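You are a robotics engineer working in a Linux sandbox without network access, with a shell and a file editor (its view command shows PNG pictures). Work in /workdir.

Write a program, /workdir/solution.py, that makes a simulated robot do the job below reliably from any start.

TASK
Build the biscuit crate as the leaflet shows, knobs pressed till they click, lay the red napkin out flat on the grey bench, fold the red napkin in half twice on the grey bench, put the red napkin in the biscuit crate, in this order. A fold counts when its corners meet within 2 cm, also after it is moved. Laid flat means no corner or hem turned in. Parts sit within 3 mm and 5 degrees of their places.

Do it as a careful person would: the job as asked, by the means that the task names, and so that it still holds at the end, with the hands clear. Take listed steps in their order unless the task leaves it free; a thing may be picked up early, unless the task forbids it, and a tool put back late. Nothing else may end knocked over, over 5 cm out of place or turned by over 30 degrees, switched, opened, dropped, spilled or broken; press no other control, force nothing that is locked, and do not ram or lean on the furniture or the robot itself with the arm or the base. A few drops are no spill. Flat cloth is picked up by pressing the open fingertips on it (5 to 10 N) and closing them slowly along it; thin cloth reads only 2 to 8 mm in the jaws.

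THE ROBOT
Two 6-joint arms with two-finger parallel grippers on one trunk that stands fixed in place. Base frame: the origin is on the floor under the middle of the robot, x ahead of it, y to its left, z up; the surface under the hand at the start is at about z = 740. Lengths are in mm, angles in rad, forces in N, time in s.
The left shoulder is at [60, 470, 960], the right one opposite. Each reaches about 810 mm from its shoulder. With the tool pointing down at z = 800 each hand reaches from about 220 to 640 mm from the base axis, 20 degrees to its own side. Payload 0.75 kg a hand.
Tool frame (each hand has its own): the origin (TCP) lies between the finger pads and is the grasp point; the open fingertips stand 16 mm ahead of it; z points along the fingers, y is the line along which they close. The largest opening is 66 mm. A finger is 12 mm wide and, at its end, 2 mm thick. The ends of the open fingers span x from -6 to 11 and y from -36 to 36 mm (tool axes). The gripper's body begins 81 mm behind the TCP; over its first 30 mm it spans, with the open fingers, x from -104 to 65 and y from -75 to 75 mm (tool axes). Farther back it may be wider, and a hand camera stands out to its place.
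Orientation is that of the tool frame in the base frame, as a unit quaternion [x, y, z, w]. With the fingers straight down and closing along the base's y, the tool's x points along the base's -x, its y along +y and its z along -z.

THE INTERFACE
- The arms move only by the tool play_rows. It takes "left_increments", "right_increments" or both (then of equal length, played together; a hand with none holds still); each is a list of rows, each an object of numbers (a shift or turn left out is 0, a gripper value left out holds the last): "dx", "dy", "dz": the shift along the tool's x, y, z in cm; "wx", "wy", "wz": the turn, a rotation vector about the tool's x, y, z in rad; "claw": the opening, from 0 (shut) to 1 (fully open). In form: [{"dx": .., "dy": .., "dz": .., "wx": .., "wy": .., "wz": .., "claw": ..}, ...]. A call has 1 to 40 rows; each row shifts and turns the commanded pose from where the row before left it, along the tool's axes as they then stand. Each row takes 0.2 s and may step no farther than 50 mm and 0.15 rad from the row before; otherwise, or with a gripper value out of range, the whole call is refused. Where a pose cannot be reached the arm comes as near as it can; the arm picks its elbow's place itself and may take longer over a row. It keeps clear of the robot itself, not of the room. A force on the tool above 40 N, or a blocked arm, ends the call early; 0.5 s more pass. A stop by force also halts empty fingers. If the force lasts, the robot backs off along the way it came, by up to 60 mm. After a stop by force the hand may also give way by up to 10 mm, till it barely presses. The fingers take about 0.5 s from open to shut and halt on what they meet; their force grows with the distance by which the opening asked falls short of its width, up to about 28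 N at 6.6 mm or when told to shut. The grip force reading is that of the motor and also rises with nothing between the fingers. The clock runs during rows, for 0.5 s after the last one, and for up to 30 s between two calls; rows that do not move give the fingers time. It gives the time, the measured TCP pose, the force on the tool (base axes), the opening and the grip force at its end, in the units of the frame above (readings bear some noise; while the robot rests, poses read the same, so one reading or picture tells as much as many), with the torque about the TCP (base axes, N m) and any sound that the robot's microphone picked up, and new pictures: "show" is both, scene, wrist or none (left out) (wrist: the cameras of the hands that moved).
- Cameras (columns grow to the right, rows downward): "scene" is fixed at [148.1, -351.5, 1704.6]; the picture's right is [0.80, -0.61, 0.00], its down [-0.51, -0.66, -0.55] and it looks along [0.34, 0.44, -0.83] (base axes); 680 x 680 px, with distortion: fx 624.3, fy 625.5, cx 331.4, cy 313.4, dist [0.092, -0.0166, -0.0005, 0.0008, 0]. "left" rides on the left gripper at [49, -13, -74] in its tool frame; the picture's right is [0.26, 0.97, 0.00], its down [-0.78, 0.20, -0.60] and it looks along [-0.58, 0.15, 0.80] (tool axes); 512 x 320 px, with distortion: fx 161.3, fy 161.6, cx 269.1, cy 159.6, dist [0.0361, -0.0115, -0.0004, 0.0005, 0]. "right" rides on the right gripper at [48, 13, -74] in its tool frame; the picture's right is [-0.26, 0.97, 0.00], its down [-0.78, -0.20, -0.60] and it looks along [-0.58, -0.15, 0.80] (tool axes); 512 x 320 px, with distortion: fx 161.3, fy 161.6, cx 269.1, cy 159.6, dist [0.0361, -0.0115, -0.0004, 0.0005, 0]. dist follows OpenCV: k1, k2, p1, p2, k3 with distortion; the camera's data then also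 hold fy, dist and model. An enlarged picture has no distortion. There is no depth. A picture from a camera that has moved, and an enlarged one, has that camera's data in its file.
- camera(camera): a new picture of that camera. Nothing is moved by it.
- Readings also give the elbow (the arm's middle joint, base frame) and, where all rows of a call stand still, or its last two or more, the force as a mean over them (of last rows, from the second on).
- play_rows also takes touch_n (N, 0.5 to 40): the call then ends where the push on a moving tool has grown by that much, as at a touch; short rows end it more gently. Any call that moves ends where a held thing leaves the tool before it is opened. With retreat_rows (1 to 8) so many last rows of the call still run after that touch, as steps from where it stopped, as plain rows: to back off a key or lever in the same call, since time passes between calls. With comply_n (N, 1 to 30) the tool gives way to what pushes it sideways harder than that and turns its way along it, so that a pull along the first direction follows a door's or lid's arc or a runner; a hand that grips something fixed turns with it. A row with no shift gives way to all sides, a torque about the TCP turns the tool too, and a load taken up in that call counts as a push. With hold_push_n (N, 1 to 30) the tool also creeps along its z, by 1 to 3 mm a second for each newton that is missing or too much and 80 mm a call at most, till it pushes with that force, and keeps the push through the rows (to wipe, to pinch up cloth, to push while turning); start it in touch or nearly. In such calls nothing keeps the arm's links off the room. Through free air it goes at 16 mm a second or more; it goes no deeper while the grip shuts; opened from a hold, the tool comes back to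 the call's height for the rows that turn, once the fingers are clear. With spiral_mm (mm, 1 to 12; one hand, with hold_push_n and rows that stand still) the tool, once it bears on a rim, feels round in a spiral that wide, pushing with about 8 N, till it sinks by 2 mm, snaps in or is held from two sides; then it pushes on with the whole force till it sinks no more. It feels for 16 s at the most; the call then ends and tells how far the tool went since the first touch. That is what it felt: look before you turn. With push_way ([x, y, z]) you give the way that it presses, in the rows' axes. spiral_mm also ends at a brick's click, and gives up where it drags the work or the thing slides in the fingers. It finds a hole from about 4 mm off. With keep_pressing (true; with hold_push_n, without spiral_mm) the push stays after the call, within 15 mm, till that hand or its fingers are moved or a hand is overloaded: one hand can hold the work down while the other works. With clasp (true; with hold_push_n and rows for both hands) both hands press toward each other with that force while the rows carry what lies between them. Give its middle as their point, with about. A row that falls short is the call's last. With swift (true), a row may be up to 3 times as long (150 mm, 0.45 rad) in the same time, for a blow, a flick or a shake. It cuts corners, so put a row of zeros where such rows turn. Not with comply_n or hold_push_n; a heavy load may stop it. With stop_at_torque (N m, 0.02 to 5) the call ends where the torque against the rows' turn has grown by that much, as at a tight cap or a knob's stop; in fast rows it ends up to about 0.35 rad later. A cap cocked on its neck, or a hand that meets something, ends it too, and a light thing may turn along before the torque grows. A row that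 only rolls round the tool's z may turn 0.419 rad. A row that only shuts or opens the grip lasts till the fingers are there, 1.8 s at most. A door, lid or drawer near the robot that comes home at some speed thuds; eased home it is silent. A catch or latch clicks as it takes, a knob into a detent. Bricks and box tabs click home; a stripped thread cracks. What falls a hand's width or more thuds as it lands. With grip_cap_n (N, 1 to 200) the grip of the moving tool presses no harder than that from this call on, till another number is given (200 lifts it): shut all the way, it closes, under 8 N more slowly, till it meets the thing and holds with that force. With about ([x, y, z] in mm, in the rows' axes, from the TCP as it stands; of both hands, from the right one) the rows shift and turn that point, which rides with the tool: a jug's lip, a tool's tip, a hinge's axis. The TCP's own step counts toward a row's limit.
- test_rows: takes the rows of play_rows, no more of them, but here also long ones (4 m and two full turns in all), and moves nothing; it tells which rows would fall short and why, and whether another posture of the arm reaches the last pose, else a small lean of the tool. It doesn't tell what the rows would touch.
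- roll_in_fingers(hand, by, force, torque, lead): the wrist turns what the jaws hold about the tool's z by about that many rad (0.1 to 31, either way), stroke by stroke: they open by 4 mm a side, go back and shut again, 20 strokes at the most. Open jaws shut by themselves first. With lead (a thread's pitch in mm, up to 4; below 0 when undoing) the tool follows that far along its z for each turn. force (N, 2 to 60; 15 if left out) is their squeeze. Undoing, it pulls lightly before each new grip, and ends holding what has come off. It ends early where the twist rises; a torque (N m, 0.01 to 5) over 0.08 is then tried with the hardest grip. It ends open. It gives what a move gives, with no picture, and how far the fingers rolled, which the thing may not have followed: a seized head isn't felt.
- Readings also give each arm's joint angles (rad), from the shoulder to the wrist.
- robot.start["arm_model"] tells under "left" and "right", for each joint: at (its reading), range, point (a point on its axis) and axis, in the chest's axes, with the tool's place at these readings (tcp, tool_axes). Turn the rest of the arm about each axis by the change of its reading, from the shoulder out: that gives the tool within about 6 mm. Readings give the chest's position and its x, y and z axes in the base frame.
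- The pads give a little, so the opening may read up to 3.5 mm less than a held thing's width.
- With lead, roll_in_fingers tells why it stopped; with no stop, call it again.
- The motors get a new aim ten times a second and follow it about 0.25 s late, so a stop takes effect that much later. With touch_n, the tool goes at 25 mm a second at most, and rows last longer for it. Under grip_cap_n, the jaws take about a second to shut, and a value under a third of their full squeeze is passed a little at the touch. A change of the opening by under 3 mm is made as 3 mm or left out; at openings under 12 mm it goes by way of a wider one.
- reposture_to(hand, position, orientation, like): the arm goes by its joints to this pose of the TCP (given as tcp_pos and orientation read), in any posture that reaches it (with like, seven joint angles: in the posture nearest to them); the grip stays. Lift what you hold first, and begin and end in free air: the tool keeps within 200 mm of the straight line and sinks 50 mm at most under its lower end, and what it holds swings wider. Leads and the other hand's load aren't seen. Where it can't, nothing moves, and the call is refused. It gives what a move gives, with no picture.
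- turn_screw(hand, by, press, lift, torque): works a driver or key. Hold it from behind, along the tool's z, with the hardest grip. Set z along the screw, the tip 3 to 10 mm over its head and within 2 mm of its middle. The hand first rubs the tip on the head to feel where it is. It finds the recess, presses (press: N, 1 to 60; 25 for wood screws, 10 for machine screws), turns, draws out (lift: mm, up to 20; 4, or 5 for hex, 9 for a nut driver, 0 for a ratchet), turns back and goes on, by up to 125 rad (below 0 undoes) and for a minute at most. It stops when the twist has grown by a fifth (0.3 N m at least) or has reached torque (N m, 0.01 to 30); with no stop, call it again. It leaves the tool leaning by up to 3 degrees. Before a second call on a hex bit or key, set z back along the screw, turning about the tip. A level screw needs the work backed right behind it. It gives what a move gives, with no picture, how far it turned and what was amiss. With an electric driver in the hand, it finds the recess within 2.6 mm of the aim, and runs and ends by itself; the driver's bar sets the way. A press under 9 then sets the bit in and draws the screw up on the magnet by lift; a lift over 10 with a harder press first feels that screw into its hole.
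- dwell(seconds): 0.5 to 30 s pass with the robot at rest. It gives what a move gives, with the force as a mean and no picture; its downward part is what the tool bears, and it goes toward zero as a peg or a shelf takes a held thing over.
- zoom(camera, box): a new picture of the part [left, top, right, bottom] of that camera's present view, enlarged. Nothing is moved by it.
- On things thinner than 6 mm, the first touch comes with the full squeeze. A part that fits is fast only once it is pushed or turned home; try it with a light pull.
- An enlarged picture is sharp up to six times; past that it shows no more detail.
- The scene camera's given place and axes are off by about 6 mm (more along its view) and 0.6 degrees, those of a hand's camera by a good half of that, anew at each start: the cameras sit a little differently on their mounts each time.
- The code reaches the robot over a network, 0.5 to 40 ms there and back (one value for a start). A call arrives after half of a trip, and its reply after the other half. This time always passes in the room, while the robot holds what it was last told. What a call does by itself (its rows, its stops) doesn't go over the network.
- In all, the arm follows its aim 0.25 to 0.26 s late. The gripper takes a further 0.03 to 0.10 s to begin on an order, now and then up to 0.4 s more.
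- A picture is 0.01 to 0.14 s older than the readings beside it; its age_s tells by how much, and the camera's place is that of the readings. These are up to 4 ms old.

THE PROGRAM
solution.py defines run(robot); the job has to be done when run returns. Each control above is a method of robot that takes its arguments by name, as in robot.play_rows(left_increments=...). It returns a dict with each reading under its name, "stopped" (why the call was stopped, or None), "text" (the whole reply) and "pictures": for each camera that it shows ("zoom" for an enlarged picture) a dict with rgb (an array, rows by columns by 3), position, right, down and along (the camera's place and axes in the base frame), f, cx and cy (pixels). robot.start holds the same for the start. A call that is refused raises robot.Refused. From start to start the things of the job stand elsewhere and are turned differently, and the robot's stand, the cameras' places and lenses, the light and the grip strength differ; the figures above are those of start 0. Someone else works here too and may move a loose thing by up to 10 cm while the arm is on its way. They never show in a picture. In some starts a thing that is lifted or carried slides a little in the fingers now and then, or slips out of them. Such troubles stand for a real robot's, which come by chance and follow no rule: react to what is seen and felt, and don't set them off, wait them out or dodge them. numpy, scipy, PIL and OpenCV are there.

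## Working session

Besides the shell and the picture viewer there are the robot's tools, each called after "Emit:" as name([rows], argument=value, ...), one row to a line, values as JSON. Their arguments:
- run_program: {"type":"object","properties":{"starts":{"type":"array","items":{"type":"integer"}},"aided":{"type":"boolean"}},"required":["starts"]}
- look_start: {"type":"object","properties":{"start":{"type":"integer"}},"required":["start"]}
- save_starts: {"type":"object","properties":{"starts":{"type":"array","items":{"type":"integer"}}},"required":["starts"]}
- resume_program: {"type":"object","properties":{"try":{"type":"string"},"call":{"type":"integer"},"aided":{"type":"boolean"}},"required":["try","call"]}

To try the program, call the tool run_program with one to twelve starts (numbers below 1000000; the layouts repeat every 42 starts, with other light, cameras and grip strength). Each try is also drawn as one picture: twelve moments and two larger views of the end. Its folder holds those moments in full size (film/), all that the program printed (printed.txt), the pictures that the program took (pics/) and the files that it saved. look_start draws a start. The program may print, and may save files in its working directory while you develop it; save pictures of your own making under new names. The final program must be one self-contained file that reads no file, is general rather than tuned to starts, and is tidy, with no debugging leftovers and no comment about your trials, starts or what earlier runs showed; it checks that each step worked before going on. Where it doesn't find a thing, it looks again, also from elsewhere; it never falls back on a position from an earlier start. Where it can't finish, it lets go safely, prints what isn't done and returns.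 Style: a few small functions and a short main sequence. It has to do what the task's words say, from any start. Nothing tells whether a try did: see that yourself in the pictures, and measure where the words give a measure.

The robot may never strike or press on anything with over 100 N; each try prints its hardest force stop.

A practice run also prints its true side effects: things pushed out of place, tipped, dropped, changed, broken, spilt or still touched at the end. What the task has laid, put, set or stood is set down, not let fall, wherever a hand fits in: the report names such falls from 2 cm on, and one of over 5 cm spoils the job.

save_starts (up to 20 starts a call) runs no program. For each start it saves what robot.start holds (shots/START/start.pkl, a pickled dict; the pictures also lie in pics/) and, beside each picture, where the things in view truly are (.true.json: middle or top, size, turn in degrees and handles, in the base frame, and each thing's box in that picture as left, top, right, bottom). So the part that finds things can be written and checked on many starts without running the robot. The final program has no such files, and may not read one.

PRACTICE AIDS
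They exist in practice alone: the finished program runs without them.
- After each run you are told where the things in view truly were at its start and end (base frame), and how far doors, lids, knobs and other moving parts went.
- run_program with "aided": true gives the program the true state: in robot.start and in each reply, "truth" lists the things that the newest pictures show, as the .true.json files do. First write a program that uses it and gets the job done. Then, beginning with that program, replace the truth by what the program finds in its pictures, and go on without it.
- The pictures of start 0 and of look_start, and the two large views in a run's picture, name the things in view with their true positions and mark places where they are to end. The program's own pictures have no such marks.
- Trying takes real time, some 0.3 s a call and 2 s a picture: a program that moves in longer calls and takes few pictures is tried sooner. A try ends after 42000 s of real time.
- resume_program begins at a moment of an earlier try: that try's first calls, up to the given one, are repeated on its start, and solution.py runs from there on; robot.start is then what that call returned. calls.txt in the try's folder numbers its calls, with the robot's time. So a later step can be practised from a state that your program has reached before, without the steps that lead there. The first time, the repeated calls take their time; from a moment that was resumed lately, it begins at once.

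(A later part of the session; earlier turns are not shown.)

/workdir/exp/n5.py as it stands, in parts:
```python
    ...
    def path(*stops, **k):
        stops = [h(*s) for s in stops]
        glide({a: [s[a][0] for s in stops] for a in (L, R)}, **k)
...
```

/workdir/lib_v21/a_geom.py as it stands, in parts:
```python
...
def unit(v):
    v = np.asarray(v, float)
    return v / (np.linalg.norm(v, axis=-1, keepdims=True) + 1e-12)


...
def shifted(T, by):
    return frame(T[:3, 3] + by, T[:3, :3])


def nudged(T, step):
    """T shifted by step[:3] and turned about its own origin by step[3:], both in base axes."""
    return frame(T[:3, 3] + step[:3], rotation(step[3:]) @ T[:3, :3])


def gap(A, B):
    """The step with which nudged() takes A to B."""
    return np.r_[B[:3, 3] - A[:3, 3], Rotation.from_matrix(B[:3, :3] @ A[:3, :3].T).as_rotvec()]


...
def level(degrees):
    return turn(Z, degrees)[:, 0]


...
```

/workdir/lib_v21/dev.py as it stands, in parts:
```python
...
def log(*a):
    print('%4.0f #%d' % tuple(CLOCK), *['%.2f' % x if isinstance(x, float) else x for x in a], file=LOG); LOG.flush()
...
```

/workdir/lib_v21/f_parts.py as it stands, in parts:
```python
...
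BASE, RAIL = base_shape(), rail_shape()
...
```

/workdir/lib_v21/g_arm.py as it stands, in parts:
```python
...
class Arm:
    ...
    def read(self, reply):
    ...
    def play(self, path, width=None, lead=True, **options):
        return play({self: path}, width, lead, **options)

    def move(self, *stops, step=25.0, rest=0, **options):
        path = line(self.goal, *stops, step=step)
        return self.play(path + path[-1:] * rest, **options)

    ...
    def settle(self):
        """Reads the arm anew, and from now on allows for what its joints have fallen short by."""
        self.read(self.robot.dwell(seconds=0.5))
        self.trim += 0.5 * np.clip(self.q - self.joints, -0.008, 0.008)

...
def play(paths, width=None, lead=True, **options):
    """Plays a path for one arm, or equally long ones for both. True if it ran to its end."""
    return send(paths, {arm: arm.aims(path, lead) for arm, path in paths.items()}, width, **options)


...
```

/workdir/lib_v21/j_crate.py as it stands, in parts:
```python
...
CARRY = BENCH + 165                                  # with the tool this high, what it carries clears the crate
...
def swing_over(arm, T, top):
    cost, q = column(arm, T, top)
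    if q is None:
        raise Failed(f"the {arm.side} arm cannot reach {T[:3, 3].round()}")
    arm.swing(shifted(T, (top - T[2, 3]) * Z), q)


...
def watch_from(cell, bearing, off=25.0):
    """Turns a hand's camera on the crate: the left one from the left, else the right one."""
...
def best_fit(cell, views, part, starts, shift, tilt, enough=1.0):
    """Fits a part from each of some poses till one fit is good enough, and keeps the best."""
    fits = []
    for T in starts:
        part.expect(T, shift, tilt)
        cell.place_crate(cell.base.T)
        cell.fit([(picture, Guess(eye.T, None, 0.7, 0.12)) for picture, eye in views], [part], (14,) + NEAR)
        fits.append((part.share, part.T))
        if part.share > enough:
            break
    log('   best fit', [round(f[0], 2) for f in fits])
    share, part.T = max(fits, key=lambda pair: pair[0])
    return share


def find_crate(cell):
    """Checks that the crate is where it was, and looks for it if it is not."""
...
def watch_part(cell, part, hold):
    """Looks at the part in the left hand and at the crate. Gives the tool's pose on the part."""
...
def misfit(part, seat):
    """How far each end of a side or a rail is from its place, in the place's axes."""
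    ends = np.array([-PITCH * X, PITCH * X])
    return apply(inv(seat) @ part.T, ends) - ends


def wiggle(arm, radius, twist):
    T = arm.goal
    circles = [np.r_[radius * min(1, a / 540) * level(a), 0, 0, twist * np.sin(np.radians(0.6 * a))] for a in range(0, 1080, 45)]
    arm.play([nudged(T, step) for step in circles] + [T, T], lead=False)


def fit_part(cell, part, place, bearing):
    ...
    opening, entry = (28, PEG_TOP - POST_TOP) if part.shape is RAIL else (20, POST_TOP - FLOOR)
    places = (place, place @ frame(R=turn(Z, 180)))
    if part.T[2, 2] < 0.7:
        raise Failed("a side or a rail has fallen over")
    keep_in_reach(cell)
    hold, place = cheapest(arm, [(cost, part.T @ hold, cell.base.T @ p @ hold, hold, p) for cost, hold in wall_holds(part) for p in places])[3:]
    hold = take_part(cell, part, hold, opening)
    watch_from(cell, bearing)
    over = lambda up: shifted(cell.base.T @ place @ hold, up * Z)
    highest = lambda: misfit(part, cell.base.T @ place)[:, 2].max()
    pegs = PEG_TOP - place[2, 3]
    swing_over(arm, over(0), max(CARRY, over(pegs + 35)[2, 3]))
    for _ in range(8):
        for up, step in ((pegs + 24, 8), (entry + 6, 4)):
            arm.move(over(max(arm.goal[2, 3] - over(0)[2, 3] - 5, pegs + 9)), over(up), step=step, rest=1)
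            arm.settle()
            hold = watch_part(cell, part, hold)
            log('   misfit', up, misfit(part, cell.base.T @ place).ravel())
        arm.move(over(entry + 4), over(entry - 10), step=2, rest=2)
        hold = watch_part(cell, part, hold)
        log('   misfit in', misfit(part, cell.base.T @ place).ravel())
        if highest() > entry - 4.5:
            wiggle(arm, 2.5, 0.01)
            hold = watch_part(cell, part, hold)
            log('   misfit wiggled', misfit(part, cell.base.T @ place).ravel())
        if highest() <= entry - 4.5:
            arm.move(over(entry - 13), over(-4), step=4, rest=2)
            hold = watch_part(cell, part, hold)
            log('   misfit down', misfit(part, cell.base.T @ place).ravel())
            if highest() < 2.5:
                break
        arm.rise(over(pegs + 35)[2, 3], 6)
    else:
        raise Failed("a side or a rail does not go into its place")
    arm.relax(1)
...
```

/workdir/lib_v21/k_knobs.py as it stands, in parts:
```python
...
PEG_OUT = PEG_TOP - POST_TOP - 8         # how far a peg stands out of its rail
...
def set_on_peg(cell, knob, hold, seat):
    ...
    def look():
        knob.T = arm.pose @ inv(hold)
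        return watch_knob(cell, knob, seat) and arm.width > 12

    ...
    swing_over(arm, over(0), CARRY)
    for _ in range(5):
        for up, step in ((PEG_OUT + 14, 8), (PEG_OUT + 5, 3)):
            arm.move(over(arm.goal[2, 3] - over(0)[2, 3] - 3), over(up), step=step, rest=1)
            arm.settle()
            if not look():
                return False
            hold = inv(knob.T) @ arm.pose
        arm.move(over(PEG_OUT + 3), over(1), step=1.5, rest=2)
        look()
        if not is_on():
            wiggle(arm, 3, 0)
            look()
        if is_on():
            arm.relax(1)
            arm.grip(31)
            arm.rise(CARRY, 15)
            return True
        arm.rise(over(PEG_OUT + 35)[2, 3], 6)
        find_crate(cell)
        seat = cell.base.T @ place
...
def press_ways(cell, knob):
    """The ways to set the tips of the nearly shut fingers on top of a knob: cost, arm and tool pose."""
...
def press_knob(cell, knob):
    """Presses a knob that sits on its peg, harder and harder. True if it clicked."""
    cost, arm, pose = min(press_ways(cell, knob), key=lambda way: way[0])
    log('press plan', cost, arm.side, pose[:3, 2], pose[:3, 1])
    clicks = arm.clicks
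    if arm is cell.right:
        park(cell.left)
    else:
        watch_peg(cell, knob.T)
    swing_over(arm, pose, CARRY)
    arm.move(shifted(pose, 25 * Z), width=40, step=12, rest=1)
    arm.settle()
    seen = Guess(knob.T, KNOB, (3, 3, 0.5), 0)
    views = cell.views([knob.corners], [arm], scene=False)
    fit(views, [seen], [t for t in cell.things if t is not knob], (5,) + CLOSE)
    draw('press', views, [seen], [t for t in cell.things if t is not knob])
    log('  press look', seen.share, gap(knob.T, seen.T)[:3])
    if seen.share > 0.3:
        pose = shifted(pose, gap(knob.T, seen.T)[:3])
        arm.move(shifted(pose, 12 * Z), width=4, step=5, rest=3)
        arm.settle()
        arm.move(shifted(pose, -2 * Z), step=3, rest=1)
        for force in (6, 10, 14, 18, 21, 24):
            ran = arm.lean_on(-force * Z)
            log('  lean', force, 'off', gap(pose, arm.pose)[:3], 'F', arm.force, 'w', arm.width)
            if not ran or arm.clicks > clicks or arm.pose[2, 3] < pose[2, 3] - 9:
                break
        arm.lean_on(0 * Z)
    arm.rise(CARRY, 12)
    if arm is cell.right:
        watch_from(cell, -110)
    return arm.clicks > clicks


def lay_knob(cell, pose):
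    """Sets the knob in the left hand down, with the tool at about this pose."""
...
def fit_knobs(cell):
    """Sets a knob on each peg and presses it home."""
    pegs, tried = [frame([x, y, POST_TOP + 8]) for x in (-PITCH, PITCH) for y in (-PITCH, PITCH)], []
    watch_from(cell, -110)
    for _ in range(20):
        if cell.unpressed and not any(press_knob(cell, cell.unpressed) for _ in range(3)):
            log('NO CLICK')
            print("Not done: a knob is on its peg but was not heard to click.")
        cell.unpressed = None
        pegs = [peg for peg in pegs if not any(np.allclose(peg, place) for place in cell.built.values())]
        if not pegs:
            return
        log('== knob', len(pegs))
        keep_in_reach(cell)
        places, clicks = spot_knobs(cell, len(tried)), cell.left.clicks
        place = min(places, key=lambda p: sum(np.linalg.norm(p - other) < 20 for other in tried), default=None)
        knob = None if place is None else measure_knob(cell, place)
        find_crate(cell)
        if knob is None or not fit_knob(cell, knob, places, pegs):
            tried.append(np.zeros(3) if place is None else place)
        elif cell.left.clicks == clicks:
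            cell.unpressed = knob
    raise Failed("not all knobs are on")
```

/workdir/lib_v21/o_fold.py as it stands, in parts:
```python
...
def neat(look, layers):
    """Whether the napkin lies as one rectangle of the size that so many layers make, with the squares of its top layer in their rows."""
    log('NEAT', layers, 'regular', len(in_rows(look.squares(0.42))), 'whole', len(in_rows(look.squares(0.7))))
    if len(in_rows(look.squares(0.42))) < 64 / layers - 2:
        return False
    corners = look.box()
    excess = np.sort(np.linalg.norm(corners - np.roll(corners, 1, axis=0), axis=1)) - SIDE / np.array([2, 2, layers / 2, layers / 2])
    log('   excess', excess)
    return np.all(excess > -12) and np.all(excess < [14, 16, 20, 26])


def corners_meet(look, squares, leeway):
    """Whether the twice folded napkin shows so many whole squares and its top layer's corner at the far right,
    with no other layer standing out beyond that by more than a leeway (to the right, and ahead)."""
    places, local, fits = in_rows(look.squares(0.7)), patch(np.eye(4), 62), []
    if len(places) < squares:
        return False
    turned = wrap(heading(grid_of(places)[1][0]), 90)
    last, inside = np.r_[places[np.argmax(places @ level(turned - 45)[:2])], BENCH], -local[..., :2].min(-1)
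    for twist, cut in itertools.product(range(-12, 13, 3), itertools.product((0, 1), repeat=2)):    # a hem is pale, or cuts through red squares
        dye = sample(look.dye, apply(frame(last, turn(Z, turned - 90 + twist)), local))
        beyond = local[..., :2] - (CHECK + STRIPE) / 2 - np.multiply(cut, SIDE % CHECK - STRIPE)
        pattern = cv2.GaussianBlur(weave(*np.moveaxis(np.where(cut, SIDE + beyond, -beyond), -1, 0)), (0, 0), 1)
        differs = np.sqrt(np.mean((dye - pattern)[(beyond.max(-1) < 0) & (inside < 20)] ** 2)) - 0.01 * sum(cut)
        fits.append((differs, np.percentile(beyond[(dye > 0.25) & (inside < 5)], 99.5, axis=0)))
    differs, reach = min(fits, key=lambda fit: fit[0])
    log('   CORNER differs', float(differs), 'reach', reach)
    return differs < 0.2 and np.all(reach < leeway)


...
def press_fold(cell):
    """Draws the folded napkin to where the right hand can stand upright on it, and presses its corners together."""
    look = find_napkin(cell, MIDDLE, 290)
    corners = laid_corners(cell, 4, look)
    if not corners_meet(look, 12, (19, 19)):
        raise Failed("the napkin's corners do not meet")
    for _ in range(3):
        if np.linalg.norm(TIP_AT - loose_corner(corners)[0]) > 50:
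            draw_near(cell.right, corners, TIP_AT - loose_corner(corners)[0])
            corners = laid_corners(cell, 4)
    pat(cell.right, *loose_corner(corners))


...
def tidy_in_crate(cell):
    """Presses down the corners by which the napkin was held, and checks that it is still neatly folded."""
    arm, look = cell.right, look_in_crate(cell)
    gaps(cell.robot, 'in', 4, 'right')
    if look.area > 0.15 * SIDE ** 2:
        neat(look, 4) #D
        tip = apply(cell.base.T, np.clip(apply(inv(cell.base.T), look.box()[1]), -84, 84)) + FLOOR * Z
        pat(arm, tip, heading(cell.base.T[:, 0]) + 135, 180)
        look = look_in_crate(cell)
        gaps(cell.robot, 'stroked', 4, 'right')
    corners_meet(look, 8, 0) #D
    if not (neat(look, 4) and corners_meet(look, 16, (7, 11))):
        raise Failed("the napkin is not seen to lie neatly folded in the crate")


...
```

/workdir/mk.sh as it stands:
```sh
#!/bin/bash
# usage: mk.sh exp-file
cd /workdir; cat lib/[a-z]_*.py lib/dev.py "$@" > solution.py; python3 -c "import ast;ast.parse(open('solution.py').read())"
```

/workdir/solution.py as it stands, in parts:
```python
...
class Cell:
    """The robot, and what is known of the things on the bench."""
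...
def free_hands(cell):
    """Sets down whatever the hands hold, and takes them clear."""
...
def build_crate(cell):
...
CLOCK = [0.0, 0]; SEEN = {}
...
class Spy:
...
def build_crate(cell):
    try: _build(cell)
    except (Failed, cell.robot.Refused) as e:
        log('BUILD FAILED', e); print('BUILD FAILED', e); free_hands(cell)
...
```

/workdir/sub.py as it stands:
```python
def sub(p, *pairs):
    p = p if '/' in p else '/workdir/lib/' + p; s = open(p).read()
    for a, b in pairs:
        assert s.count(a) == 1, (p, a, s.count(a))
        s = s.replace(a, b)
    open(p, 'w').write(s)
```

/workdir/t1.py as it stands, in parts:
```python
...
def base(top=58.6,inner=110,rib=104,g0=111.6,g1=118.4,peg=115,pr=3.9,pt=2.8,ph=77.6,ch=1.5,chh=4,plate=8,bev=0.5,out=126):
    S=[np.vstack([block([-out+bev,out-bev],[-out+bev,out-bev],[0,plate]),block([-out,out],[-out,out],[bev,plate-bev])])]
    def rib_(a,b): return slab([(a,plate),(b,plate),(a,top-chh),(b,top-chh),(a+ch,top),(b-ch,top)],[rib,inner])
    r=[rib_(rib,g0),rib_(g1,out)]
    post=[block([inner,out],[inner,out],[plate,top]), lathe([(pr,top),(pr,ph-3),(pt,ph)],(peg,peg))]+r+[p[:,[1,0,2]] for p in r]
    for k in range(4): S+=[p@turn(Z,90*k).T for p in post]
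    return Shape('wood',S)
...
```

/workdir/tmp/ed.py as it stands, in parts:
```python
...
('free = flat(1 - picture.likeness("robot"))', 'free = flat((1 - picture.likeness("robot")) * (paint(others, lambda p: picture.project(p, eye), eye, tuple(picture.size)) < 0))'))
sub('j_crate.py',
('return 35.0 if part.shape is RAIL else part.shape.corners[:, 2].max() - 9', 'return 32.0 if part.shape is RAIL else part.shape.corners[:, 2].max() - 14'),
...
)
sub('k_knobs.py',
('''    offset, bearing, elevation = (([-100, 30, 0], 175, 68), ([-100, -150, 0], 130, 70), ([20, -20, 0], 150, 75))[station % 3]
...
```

```bash
cd /workdir; cat > tmp/fp.py <<'E'
import glob,re,sys,numpy as np,collections
c=collections.Counter()
for f in sorted(glob.glob('runs/%s/log.txt'%(sys.argv[1]))):
    t=open(f).read()
    for blk in t.split('== part')[1:]:
        name=blk.split('\n')[0]; blk=blk.split('CHECKPOINT')[0]
        ms=re.findall(r'misfit (\S+) \[(.*?)\]',blk)
        c['parts']+=1
        if len(ms)>4 or 'RETRY' in blk:
            c['trouble']+=1
            print(f[5:-8],name,' | '.join('%s %s'%(a[:4],','.join(np.array(b.split())[[2,5]])) for a,b in ms if not a.startswith(('93','43')))[:330], 'RETRY' in blk)
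print(c)
E
python3 tmp/fp.py '1[3-6]*'
```

```text
158_start47  red -1 0 83.6 80.8,84.8 | 56.6 56.8,56.1 | in 34.7,50.2 | wigg 25.7,48.6 | 83.6 83.3,84. | 56.6 57.4,56.5 | in 40.4,39.9 | down -5.,-6.3 False
158_start47  green 0 1 83.6 55.3,66.9 | 56.6 55.6,55.4 | in 36.2,49.4 | wigg 27.3,48. | 83.6 81.5,83. | 56.6 56.1,55.7 | in 37.6,46.1 | wigg 31.7,39.3 | down 0.,-0.1 False
158_start53  cream 1 0 83.6 95.6,59.3 | 56.6 53.9,43.6 | 83.6 101.9,63. | 56.6 56.2,42.3 | in 45.6,40.7 | down -4.6,33.3 | 83.6 104.5,82.9 | 56.6 55.1,43.5 | in 39.,35.5 | down -8.8,34.4 | 83.6 109.6,82.4 | 56.6 58.7,46. | in 42.5,37.8 | down 12.2,26.5 | 83.6 73.,83.1 | 56.6 62.6,64.4 | in 44.8,43.6 | down 27.9,32.7 | 83.6 90.,94.6 | 56.6 62.5,60.8 True
158_start61  red -1 0 83.6 80.9,82.9 | 56.6 54.9,54.8 | in 37.5,47.3 | wigg 32.9,40.6 | down 0.1,-0.3 False
158_start64  brown 0 -1 33.0 28.1,30.5 | 25.0 18.3,16.7 | in 15.8,6. | wigg 4.5,5.4 | down 0.8,0.2 False
158_start83  red -1 0 83.6 81.3,81.9 | 56.6 49.6,63.1 | in 32.3,48.4 | wigg 25.6,47.8 | 83.6 82.9,84.3 | 56.6 49.9,61.8 | in 34.3,48.6 | wigg 23.5,49.4 | 83.6 82.5,83.5 | 56.6 48.1,63.3 | in 22.4,63.5 | wigg 17.1,63.2 | 83.6 81.4,82.6 | 56.6 53.6,62.6 | in 34.1,46.3 | wigg 27.8,37.4 | down -0.2,-2.8 False
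158_start83  green 0 1 83.6 80.8,82.7 | 56.6 54.8,54.4 | in 34.5,50.9 | wigg 28.7,49.6 | 83.6 83.6,83.8 | 56.6 57.,57.4 | in 40.6,43.5 | down 0.1,-0.5 False
165_start45  green 0 -1 83.6 65.6,54.3 | 56.6 66.7,51.6 | in 49.1,33.5 | wigg 49.8,20.6 True
165_start48  cream 1 0 83.6 78.3,79.6 | 56.6 53.6,54.3 | in 48.2,37.7 | wigg 35.8,23.5 | down 0.2,0.1 False
165_start50  green 0 1 83.6 80.7,81.7 | 56.6 55.9,54.4 | in 35.3,48. | wigg 31.2,43.5 | down 0.3,-0.2 False
165_start60  brown 0 -1 33.0 25.1,26.8 | 25.0 17.,16.5 | in 14.9,9.3 | wigg 8.8,2.2 | down -0.1,-0.6 False
165_start79  red -1 0 83.6 74.6,76.1 | 56.6 56.4,54.6 | in 47.8,37. | wigg 43.3,29.8 | down 0.7,0.3 False
166_start101  cream 1 0 56.6 57.8,58.7 | in 40.8,41. | down 0.8,0.5 True
166_start101  green 0 -1 56.6 55.5,56. | in 38.3,39.4 | down 1.,0. True
166_start101  brown 0 1 25.0 23.8,24.4 | in 8.9,9.2 | down 0.1,0.5 True
166_start101  brown 0 -1 25.0 23.2,23.4 | in 8.6,7.4 | down 0.8,0.6 True
166_start85  red -1 0 56.6 56.6,56.7 | in 36.7,47.6 | wigg 32.1,41.8 | down -5.2,-5.5 False
166_start87  cream 1 0 56.6 54.6,54.4 | in 37.2,48.5 | wigg 28.8,41.5 | down 2.2,0.9 False
166_start87  red -1 0 56.6 55.7,55.6 | in 41.,42.1 | down -0.7,-0.1 True
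166_start93  cream 1 0 56.6 54.4,55.8 | in 47.8,33.7 | wigg 47.8,20.9 | 56.6 64.8,33.5 True
166_start96  red -1 0 56.6 52.7,63.3 | in 35.4,47.2 | wigg 27.4,42.9 | down -6.,-6.5 False
Counter({'parts': 204, 'trouble': 21})
```

```bash
cd /workdir; cat > tmp/e.py <<'E'
import sys; sys.path.insert(0,'/workdir')
from sub import sub
sub('j_crate.py',
('''def wiggle(arm, radius, twist):
    T = arm.goal
    circles = [np.r_[radius * min(1, a / 540) * level(a), 0, 0, twist * np.sin(np.radians(0.6 * a))] for a in range(0, 1080, 45)]
    arm.play([nudged(T, step) for step in circles] + [T, T], lead=False)
''','''def feel_down(arm, T):
    """Goes slowly down to T in small circles, turning to and fro about the upright."""
    way = gap(T, arm.goal)
    steps = [k * way + np.r_[1.5 * level(720 * k), 0, 0, 0.022 * np.sin(7 * np.pi * k)] for k in np.linspace(1, 0, 32)]
    arm.play([nudged(T, step) for step in steps] + [T, T])
'''),
('''    over = lambda up: shifted(cell.base.T @ place @ hold, up * Z)
''','''    beside = 9 * unit(place[:3, 3] * [1, 1, 0]) * (part.shape is not RAIL)    # a side comes down clear of the pegs
    over = lambda up, aside=0: cell.base.T @ shifted(place, up * Z + aside) @ hold
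'''),
('''    swing_over(arm, over(0), max(CARRY, over(pegs + 35)[2, 3]))
    for _ in range(8):
        for up, step in ((pegs + 24, 8), (entry + 6, 4)):
            arm.move(over(max(arm.goal[2, 3] - over(0)[2, 3] - 5, pegs + 9)), over(up), step=step, rest=1)
            arm.settle()
            hold = watch_part(cell, part, hold)
            log('   misfit', up, misfit(part, cell.base.T @ place).ravel())
        arm.move(over(entry + 4), over(entry - 10), step=2, rest=2)
        hold = watch_part(cell, part, hold)
        log('   misfit in', misfit(part, cell.base.T @ place).ravel())
        if highest() > entry - 4.5:
            wiggle(arm, 2.5, 0.01)
            hold = watch_part(cell, part, hold)
            log('   misfit wiggled', misfit(part, cell.base.T @ place).ravel())
        if highest() <= entry - 4.5:
''','''    swing_over(arm, over(0), max(CARRY, over(pegs + 35)[2, 3]))
    for attempt in range(8):
        for stops, step in (([(pegs + 30, beside), (pegs + 24, beside)], 8), ([(pegs + 19, beside), (entry + 9, beside), (entry + 7, 0)], 4)):
            arm.move(*[over(*stop) for stop in stops], step=step, rest=1)
            arm.settle()
            hold = watch_part(cell, part, hold)
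            log('   misfit', stops[-1][0], misfit(part, cell.base.T @ place).ravel())
        arm.move(over(entry + 4), over(entry + (1 if attempt else -8)), step=2, rest=2)
        if attempt:
            feel_down(arm, over(entry - 8))
        hold = watch_part(cell, part, hold)
        log('   misfit in', misfit(part, cell.base.T @ place).ravel())
        if highest() <= entry - 4.5:
'''))
sub('k_knobs.py',
('''            wiggle(arm, 3, 0)
''','''            arm.play([shifted(arm.goal, min(3, a / 180) * level(a)) for a in range(0, 1080, 45)] + [arm.goal] * 2, lead=False)
'''),
('''    cost, arm, pose = min(press_ways(cell, knob), key=lambda way: way[0])
''','''    cost, arm, pose = min(press_ways(cell, knob), key=lambda way: way[0] + cell.chance.uniform(0, 0.2))
'''),
('    if seen.share > 0.3:\n','    if seen.share > 0.1:\n'),
('''        watch_from(cell, -110)
    return arm.clicks > clicks
''','''        watch_from(cell, -110)
    if arm.clicks == clicks:
        find_crate(cell)
    return arm.clicks > clicks
'''),
("press_knob(cell, cell.unpressed) for _ in range(3)","press_knob(cell, cell.unpressed) for _ in range(4)"))
E
python3 tmp/e.py; ./lg.sh runs/166_start104 "peg|best fit" | sed -n '/#45[0-9]/,/#70[0-9]/p' | head -60; grep -E "lean|SOUND" runs/158_start45/log.txt | sed -n 1,45p | cut -c1-110
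```

```text
 475 #452   press look 0.24 [ 0.2 -1.7  0. ]
 476 #453 NO CLICK
 476 #453 == knob 3
 479 #457 spots [396.3 361.6 281.5 323.2]
 486 #463 knob [396.3 361.6 770. ] [0.88, 0.37, 0.48, 0.44] [394.8 362.2 768. ] tilt 80.74 -177.38
 486 #464 crate 0 0.50 [-0.2  0.3 -0.1]
 486 #464 rise 2.52
 498 #469 pick 0.95 [ 0.1 -0.3  1. ] [0.  0.3 0.3] tool [ 0.7  0.  -0.7] [0.7 0.  0.7]
 501 #470 at l p [382.7 359.9 775.6] err [ 1.  -1.4  0.7] [-0.1 -0.3 -0. ] F [-5.3  2.2  7.8] w 30.80
 503 #471 shut l p [384.  359.5 775.8] err [ 2.3 -1.8  0.9] [-0.2 -0.4 -0.2] F [-4.4  2.7  2.9] w 20.90
 504 #472    TRUTH red corner knob [389. 367. 786.]
 506 #473 seat [288.5 -47.  806.6] tool [ 0.5 -0.4 -0.8] [-0.6  0.5 -0.6]
 528 #484 == knob 3
 531 #488 spots [314.7 512.7 398.4 361.5 281.7 322.8]
 538 #495 knob [314.7 512.7 754. ] [0.74, 0.54, 0.29, 0.28] [313.1 516.2 749.5] tilt 100.12 -69.41
 538 #496 crate 0 0.62 [2.6 9.8 1.1]
 538 #496 rise 2.33
 552 #503 pick 0.40 [ 0.2 -0.4  0.5] [-0.7 -0.1 -0.6] tool [-0.2  0.5 -0.8] [ 0.3 -0.8 -0.6]
 554 #504 at l p [318.7 509.5 761.2] err [2.9 0.4 1.4] [-0.2 -0.4 -0.1] F [-6.9 -0.2  5.6] w 30.80
 556 #505 shut l p [319.  509.7 760.7] err [3.2 0.6 0.9] [-0.1 -0.4  0.2] F [-5.9  1.6  5.6] w 20.50
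 557 #506    TRUTH red corner knob [311. 522. 770.]
 559 #507 seat [291.5 190.5 806.6] tool [ 0.2 -0.9 -0.4] [ 0.1 -0.4  0.9]
 560 #508    raised left 22.50 22.50
 586 #527 crate 0 0.48 [-1.6  1.5 -0.4]
 597 #536    STOP  row 12 (left hand): the force on the tool passed its limit at 40 N 
 605 #543 crate 0 0.52 [-1.7 -0.6 -0.8]
 614 #552    STOP  row 9 (left hand): the force on the tool passed its limit at 40 N 
 622 #559 crate 0 0.54 [ -0.  -13.2  -0. ]
 631 #568    STOP  row 9 (left hand): the force on the tool passed its limit at 40 N 
 640 #575 crate 0 0.52 [-0.2  0.3 -0.1]
 649 #584    STOP  row 8 (left hand): the force on the tool passed its limit at 40 N 
 657 #591 crate 0 0.53 [-0.2 12.7 -0. ]
 659 #592    raised left 25.00 25.00
 677 #600 == knob 3
 681 #605 spots [281.8 325.9 575.  178.9 316.3 512.4 544.8 207.7]
 689 #611 knob [281.8 325.9 754. ] [0.86, 0.49, 0.33, 0.39] [281.6 323.9 751.7] tilt 162.91 -79.80
 689 #612 crate 0 0.57 [ 0.1 -0.3  0.1]
 689 #612 rise 2.61
 702 #616 pick 0.84 [-0.3  0.   1.4] [ 1.2  0.5 -0.1] tool [-0.2 -0.3 -0.9] [-1.  -0.1  0.2]
 704 #617    STOP  row 7 (left hand): the force on the tool passed its limit at 45 N 
 706 #618 == knob 3
 708 #622 spots [314.5 518.5 281.8 320.7 397.6 361.9 544.2 208.1]
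 715 #628 knob [544.2 208.1 754. ] [0.0, 0.0, 0.0, 0.0] [543.3 199.4 742. ] tilt 102.00 96.00
 715 #629 crate 0 0.52 [0.2 0.4 0.1]
 715 #629 == knob 3
 718 #633 spots [403.8 359.3 281.7 320.7 544.5 208.1]
 725 #639 knob [403.8 359.3 770. ] [0.91, 0.36, 0.45, 0.46] [399.  362.5 768.1] tilt 81.61 -176.44
 725 #640 crate 0 0.58 [ -0.7 -14.4  -0.4]
 725 #640 rise 2.22
 732 #641    raised left 2.50 2.50
 740 #647 pick 0.92 [ 0.2 -0.7  0.7] [0.  0.2 0.3] tool [ 0.7  0.  -0.7] [0.7 0.  0.7]
 742 #648 at l p [386.4 359.6 775.9] err [ 0.5 -1.3  1.4] [-0.1 -0.  -0.1] F [-4.2  2.2  7.1] w 31.20
 744 #649 shut l p [387.5 359.1 775.9] err [ 1.6 -1.8  1.4] [-0.5 -0.1 -0.2] F [-2.9 -0.5  4.3] w 20.90
 747 #651 seat [286.1 -49.9 806.6] tool [ 0.5 -0.3 -0.8] [-0.7  0.5 -0.6]
 769 #662 == knob 3
 773 #666 spots [314.6 518.6 281.8 320.6 407.  361.5]
 781 #675 knob [314.6 518.6 754. ] [0.58, 0.98, 0.23, 0.3] [313.6 522.3 748.4] tilt 82.13 -63.92
 781 #676 crate 0 0.60 [ 3.4 14.7  1.3]
 781 #676 rise 2.25
 795 #683 pick 0.79 [ 0.4 -0.6  0.6] [ 0.8  0.3 -0.3] tool [-0.2  0.5 -0.8] [ 0.4 -0.7 -0.6]
 478 #465   lean 6 off [ 3.1 -1.7  5. ] F [ 3.4 -2.8 25.4] w 3.70
 480 #466   lean 10 off [ 3.3 -1.6  4.9] F [ 3.4 -2.3 26.8] w 3.70
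 481 #467   lean 14 off [ 3.7 -1.8  4.8] F [ 5.2 -6.4 36.5] w 3.70
 482 #468   lean 18 off [ 3.9 -1.8  5. ] F [ 4.7 -4.3 37.7] w 3.70
 483 #469   lean 21 off [ 4.1 -2.   4.9] F [ 0.5 -0.5  5.2] w 3.70
 496 #480   lean 6 off [ 3.  -1.3  5.1] F [ 0.7  0.8 23.5] w 5.10
 497 #481   lean 10 off [ 3.3 -1.2  4.9] F [ 2.8 -1.6 29.5] w 5.10
 498 #482   lean 14 off [ 3.5 -1.2  4.9] F [ 2.7 -1.4 35.3] w 5.10
 499 #483   lean 18 off [ 3.5 -1.3  5. ] F [ 2.3 -1.4 36.4] w 5.10
 500 #484   lean 21 off [ 3.8 -1.6  4.8] F [ 1.9 -1.7  5. ] w 5.40
 684 #622   lean 6 off [-0.6 -1.5  2.7] F [ 1.8 -4.6 20.9] w 5.10
 685 #623   lean 10 off [-0.7 -1.1  2.7] F [ 1.4 -3.1 23.6] w 5.10
 687 #624   lean 14 off [-0.7 -1.1  2.8] F [-3.9 10.9 21. ] w 5.10
 688 #625   lean 18 off [-0.7 -1.1  2.7] F [ 0.2  0.8 31.4] w 5.10
 690 #626   lean 21 off [-0.8 -1.1  2.7] F [ 2.4 -7.1 37.2] w 5.10
 691 #627   lean 24 off [-0.2 -0.9  2.7] F [-2.4  6.6  0.4] w 5.10
 705 #638   lean 6 off [ 0.2 -0.2  2.7] F [ 2.  -6.  19.7] w 3.70
 707 #639   lean 10 off [ 0.2 -0.3  2.8] F [-2.5  6.2 20.8] w 3.70
 708 #640   lean 14 off [ 0.2 -0.3  2.8] F [ 0.6 -2.7 28.4] w 3.70
 710 #641   lean 18 off [ 0.1 -0.2  2.8] F [ 1.2 -2.3 31.4] w 3.70
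 711 #642   lean 21 off [ 0.  -0.3  2.8] F [ 0.2 -0.5 34.4] w 3.70
 712 #643   lean 24 off [ 0.5 -0.2  2.9] F [-3.2  6.8  0.1] w 3.70
 727 #654   lean 6 off [ 1.1 -0.5  3.1] F [-0.5  0.3 19.5] w 3.40
 728 #655   lean 10 off [ 1.1 -0.3  3.1] F [-3.2  6.4 22.3] w 3.40
 730 #656   lean 14 off [ 1.1 -0.2  3. ] F [ 3.4 -6.9 29.6] w 3.40
 731 #657   lean 18 off [ 1.  -0.1  3.1] F [ 1.4 -3.3 32.3] w 3.40
 733 #658   lean 21 off [ 1.  -0.2  3.2] F [ 0.3 -0.2 34. ] w 3.40
 734 #659   lean 24 off [1.5 0.2 3. ] F [-2.3  6.8 -1.4] w 3.40
```

```bash
cd /workdir; cat > tmp/e.py <<'E'
import sys; sys.path.insert(0,'/workdir')
from sub import sub
sub('j_crate.py',
('''    """Fits a part from each of some poses till one fit is good enough, and keeps the best."""''',
'''    """Fits a part from each of some poses till one fit is good enough, and keeps the best. The first pose is the likeliest."""'''),
("    share, part.T = max(fits, key=lambda pair: pair[0])\n","    share, part.T = max(fits, key=lambda pair: pair[0] - 0.1 * (np.linalg.norm((pair[1] - starts[0])[:2, 3]) > 8))\n"))
sub('k_knobs.py',
('''        arm.move(over(PEG_OUT + 3), over(1), step=1.5, rest=2)
        look()
        if not is_on():
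''','''        ran = arm.move(over(PEG_OUT + 3), over(1), step=1.5, rest=2)
        look()
        if not is_on():
            if not ran:
                return False
'''))
sub('o_fold.py',
("< 64 / layers - 2:","< {2: 30, 4: 9}[layers]:"),
("np.all(excess > -12)","np.all(excess > -6 * layers)"),
("corners_meet(look, 16, (7, 11))","corners_meet(look, (10.5, 11))"),
("    corners_meet(look, 8, 0) #D\n","    corners_meet(look, 0) #D\n"),
("corners_meet(look, 12, (19, 19))","corners_meet(look, (19, 19))"),
("def corners_meet(look, squares, leeway):","def corners_meet(look, leeway):"),
("shows so many whole squares and its top","shows its top"),
("    if len(places) < squares:","    if len(places) < 9:"))
E
python3 tmp/e.py; sed -n 1,30p tmp/ic.py | cut -c1-200; python3 tmp/vf.py - '158_*,159_*,16[0-6]_*' stroked,in | cut -c1-170
```

```text
exec(open('lk.py').read())
import re,sys,glob
def cases(pats,tags):
    num=lambda f:int(re.search(r'[pvh](\d{4})_',f).group(1))
    for d in sorted(sum((glob.glob('runs/%s/'%p) for p in pats),[])):
        for l in open(d+'log.txt'):
            m=re.search(r'#(\d+)\s+NAP (\S+) (\[\[.*\]\])',l)
            if m and m.group(2) in tags:
                f=max((f for f in glob.glob(d+'v*_look.pkl') if num(f)<int(m.group(1))),key=num)
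                C=np.array(eval(m.group(3)),float); yield d[5:-1],m.group(2),f,C,np.linalg.norm(C[:,None]-C,axis=-1).max()
if __name__=='__main__' and len(sys.argv)>2:
    ims=[]
    for d,tag,f,C,g in cases(sys.argv[1].split(','),sys.argv[2].split(',')):
        floor=FLOOR+3 if tag in('in','stroked') else 0
        look,dd=load_look(f,floor)
        im=top(look,look.points.mean(0),118,330,[(C[[i]],c) for i,c in zip(np.argsort(C[:,2]),[(0,0,0),(0,0,255),(0,200,0),(255,255,0)])],floor)
        cv2.putText(im,'%s %s %d'%(d,f[-13:-9],g),(3,14),0,0.5,(255,0,0),1); ims.append(im)
    while len(ims)%5: ims.append(ims[0]*0)
    cv2.imwrite('tmp/m.jpg',np.vstack([np.hstack(ims[i:i+5]) for i in range(0,len(ims),5)]))
0 163_start78 in 0975  7  6 n 16 reg 20 bend [5. 5. 7. 7.] box [ 0.  7.  9. 15.] differs 0.14 ends [25. 32.] tw 0 reach [-1. 10.]
1 165_start66 in 1016 10  9 n 16 reg 16 bend [ 4.  5.  6. 17.] box [-8.  2.  7.  7.] differs 0.16 ends [32. 25.] tw 0 reach [2. 3.]
2 165_start66 st 1033 12 10 n 16 reg 16 bend [3. 4. 4. 5.] box [-6.  5.  6.  8.] differs 0.14 ends [32. 25.] tw 0 reach [1. 2.]
3 165_start57 st 1463 13 13 n 16 reg 21 bend [ 6.  8.  8. 11.] box [ 7.  9.  9. 11.] differs 0.10 ends [32. 32.] tw 0 reach [5. 8.]
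4 166_start104 in 1328 15 13 n 16 reg 17 bend [2. 3. 3. 7.] box [6. 6. 7. 7.] differs 0.13 ends [32. 25.] tw 0 reach [10.  8.]
5 166_start86 in 1205 16 15 n 16 reg 16 bend [2. 2. 3. 3.] box [ 3.  6.  6. 10.] differs 0.15 ends [25. 25.] tw 3 reach [5. 3.]
6 166_start96 st 1923 16 14 n 13 reg 13 bend [ 9. 10. 13. 14.] box [-19.   4.  10.  11.] differs 0.15 ends [32. 32.] tw 3 reach [1. 8.]
7 165_start57 st 1081 16 11 n 16 reg 19 bend [5. 6. 7. 8.] box [ 3.  9. 12. 12.] differs 0.12 ends [32. 32.] tw 0 reach [1. 7.]
8 165_start57 in 1446 16  9 n 17 reg 20 bend [ 6.  6.  8. 18.] box [ 8.  8.  9. 11.] differs 0.44 ends [25. 32.] tw 12 reach [-10.  29.]
9 161_start78 in 0971 16 11 n 9 reg 7 bend [13. 16. 17. 21.] box [-7.  3.  4. 11.] differs 0.21 ends [32. 32.] tw -9 reach [20. 29.]
10 166_start86 st 1222 17 16 n 16 reg 16 bend [2. 3. 3. 3.] box [ 4.  6.  8. 10.] differs 0.14 ends [25. 25.] tw 3 reach [5. 3.]
11 165_start57 in 1064 17 12 n 16 reg 20 bend [4. 6. 7. 8.] box [ 3.  4.  6. 11.] differs 0.13 ends [32. 32.] tw 0 reach [1. 8.]
12 166_start104 st 1345 17 12 n 16 reg 17 bend [2. 2. 3. 7.] box [ 3.  6.  9. 10.] differs 0.13 ends [32. 25.] tw 0 reach [10.  8.]
13 166_start85 st 1107 17 17 n 11 reg 9 bend [12. 13. 16. 19.] box [-4.  1.  9. 13.] differs 0.14 ends [25. 25.] tw 9 reach [-3.  2.]
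14 162_start78 in 0975 18 12 n 16 reg 20 bend [6. 6. 7. 8.] box [3. 5. 7. 8.] differs 0.12 ends [25. 32.] tw -3 reach [ 3. 10.]
15 165_start48 st 1677 19 15 n 16 reg 17 bend [3. 3. 4. 7.] box [5. 7. 8. 9.] differs 0.15 ends [32. 25.] tw 0 reach [4. 5.]
16 165_start50 st 1273 19 17 n 12 reg 9 bend [11. 15. 16. 16.] box [-6.  1.  3.  6.] differs 0.14 ends [25. 25.] tw 9 reach [-1.  2.]
17 158_start83 st 1189 20 19 n 10 reg 12 bend [ 6.  6.  8. 10.] box [-18.   2.   6.   9.] differs 0.12 ends [32. 32.] tw 3 reach [ 4. 29.]
18 158_start83 in 1172 20 18 n 10 reg 12 bend [ 6.  7.  8. 10.] box [-18.   2.   6.   9.] differs 0.12 ends [32. 32.] tw 3 reach [ 5. 29.]
19 166_start84 st 0977 20 19 n 16 reg 17 bend [5. 6. 6. 7.] box [-4.  6.  6.  9.] differs 0.30 ends [25. 25.] tw 6 reach [  1. -12.]
20 166_start100 st 1349 20 20 n 13 reg 13 bend [ 8.  8. 11. 15.] box [-33. -14.   8.  10.] differs 0.15 ends [32. 25.] tw 6 reach [ 2. 15.]
21 166_start96 in 1906 20 15 n 16 reg 14 bend [ 9. 13. 15. 16.] box [-20.   5.   8.  10.] differs 0.27 ends [25. 25.] tw 3 reach [  6. -13.]
22 165_start48 in 1660 20 16 n 16 reg 17 bend [2. 2. 4. 8.] box [5. 6. 7. 8.] differs 0.13 ends [32. 25.] tw -3 reach [3. 8.]
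23 165_start72 st 1120 20 19 n 14 reg 16 bend [ 3.  4.  5. 10.] box [1. 2. 7. 8.] differs 0.15 ends [25. 32.] tw 0 reach [36.  4.]
24 166_start100 in 1332 21 20 n 13 reg 13 bend [ 7.  8.  9. 14.] box [-36.   7.   8.  11.] differs 0.16 ends [32. 25.] tw 6 reach [ 2. 18.]
25 164_start78 in 0975 21 16 n 16 reg 20 bend [6. 6. 7. 7.] box [3. 4. 5. 6.] differs 0.13 ends [25. 32.] tw 0 reach [ 2. 10.]
26 165_start60 st 1026 22 21 n 12 reg 13 bend [ 8.  8.  9. 11.] box [-19.   0.   3.   4.] differs 0.13 ends [25. 25.] tw 0 reach [-3. 12.]
27 165_start64 st 1191 22 21 n 15 reg 15 bend [ 6.  9. 11. 12.] box [-21.   4.   6.   7.] differs 0.11 ends [32. 32.] tw 6 reach [2. 7.]
28 166_start96 st 1470 23 21 n 16 reg 17 bend [3. 3. 3. 6.] box [ 2.  6. 11. 19.] differs 0.13 ends [32. 25.] tw -3 reach [16.  5.]
29 165_start60 in 1009 23 19 n 12 reg 14 bend [ 7.  8.  8. 12.] box [-20.   2.   2.   3.] differs 0.15 ends [25. 25.] tw 3 reach [-1. 14.]
30 165_start50 in 1256 23 18 n 12 reg 8 bend [13. 14. 16. 19.] box [-3. -2.  6.  7.] differs 0.16 ends [25. 25.] tw 12 reach [-1.  3.]
31 158_start78 st 0990 24 22 n 14 reg 17 bend [ 8.  8.  9. 10.] box [2. 7. 8. 9.] differs 0.15 ends [25. 32.] tw 3 reach [15. 13.]
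32 158_start78 in 0973 25 23 n 14 reg 17 bend [ 8.  9.  9. 10.] box [-3.  3.  6.  7.] differs 0.14 ends [25. 32.] tw 3 reach [15. 16.]
33 166_start96 in 1453 25 22 n 16 reg 17 bend [2. 3. 3. 8.] box [ 4.  6. 10. 18.] differs 0.14 ends [32. 25.] tw 0 reach [16.  8.]
34 165_start72 st 1572 26 18 n 15 reg 15 bend [3. 3. 4. 6.] box [-6. -6.  4.  7.] differs 0.23 ends [25. 25.] tw -12 reach [-4.  3.]
35 165_start64 in 1174 28 13 n 15 reg 15 bend [10. 13. 13. 15.] box [-17.   3.   7.   8.] differs 0.15 ends [32. 32.] tw 9 reach [4. 9.]
36 166_start84 in 0960 28 26 n 14 reg 14 bend [ 7. 12. 17. 17.] box [-21.   8.  10.  17.] differs 0.12 ends [25. 32.] tw 0 reach [-1. 22.]
37 166_start85 in 1090 28 16 n 9 reg 9 bend [ 6.  8. 17. 19.] box [-4.  3.  6. 13.] differs 0.16 ends [25. 25.] tw 12 reach [-1.  6.]
38 165_start72 in 1103 28 23 n 14 reg 12 bend [14. 14. 14. 18.] box [2. 3. 6. 7.] differs 0.24 ends [25. 25.] tw -3 reach [  7. -10.]
39 166_start85 st 1577 30 24 n 12 reg 8 bend [11. 14. 17. 21.] box [-32. -11.  -4.  -0.] differs 0.18 ends [25. 25.] tw 12 reach [-1.  6.]
40 166_start84 st 1673 30 29 n 14 reg 15 bend [ 7.  9. 10. 10.] box [-3.  1.  6.  8.] differs 0.13 ends [25. 32.] tw 0 reach [-1. 17.]
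41 159_start78 in 0988 30 24 n 16 reg 17 bend [ 8.  9.  9. 10.] box [ 1.  6.  7. 10.] differs 0.13 ends [25. 32.] tw 0 reach [8. 8.]
42 166_start85 in 1560 31 25 n 11 reg 8 bend [12. 12. 16. 17.] box [-34. -11.  -5.  -2.] differs 0.18 ends [25. 25.] tw 12 reach [0. 9.]
43 166_start84 in 1656 32 30 n 14 reg 15 bend [10. 12. 16. 19.] box [-1.  5. 10. 12.] differs 0.13 ends [25. 32.] tw 0 reach [-1. 24.]
44 160_start78 in 0971 33 26 n 16 reg 18 bend [ 8.  9.  9. 11.] box [ 1.  2.  6. 11.] differs 0.15 ends [25. 32.] tw 0 reach [12. 11.]
45 166_start91 st 1231 33 33 n 16 reg 18 bend [ 8.  9. 12. 17.] box [-9.  6.  7. 10.] differs 0.29 ends [25. 25.] tw -3 reach [ 20. -15.]
46 166_start91 in 1214 34 32 n 15 reg 17 bend [ 8. 10. 13. 18.] box [-8.  6.  7.  8.] differs 0.15 ends [32. 32.] tw 3 reach [13. 11.]
47 165_start72 in 1555 36 26 n 14 reg 15 bend [4. 5. 5. 9.] box [-6.  1.  5. 16.] differs 0.27 ends [25. 25.] tw -12 reach [0. 5.]
48 158_start68 st 1109 37 35 n 15 reg 17 bend [4. 5. 6. 6.] box [-9.  2.  8.  9.] differs 0.14 ends [32. 25.] tw 0 reach [11. 11.]
49 158_start68 in 1092 38 37 n 15 reg 17 bend [5. 6. 6. 7.] box [-10.   4.   9.   9.] differs 0.17 ends [32. 25.] tw 0 reach [13. 15.]
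50 158_start56 in 1187 43 40 n 13 reg 14 bend [ 7.  8. 10. 15.] box [-16.   4.   8.  24.] differs 0.17 ends [32. 32.] tw -3 reach [16. 11.]
51 158_start56 st 1204 46 43 n 13 reg 14 bend [ 7. 10. 15. 16.] box [-14.   2.  18.  20.] differs 0.18 ends [32. 32.] tw -6 reach [17. 10.]
52 158_start71 in 1207 225 224 n 12 reg 10 bend [12. 14. 16. 22.] box [-26.  -2.  10.  28.] differs 0.16 ends [25. 32.] tw 0 reach [11.  4.]
53 158_start71 st 1224 228 228 n 13 reg 12 bend [12. 13. 13. 19.] box [-20.  -2.  10.  31.] differs 0.13 ends [25. 32.] tw 0 reach [11.  5.]
```

```bash
cd /workdir; cat > exp/asm.py <<'E'


def run(robot):
    robot = Spy(robot); cell = Cell(robot)
    try:
        build_crate(cell); print('built', CLOCK)
    except (Failed, robot.Refused) as e:
        print('FAILED', e); log('FAILED', e)
    free_hands(cell)
E
./mk.sh exp/asm.py; python3 -m pyflakes solution.py 2>/dev/null | head
```

```text
(no output)
```

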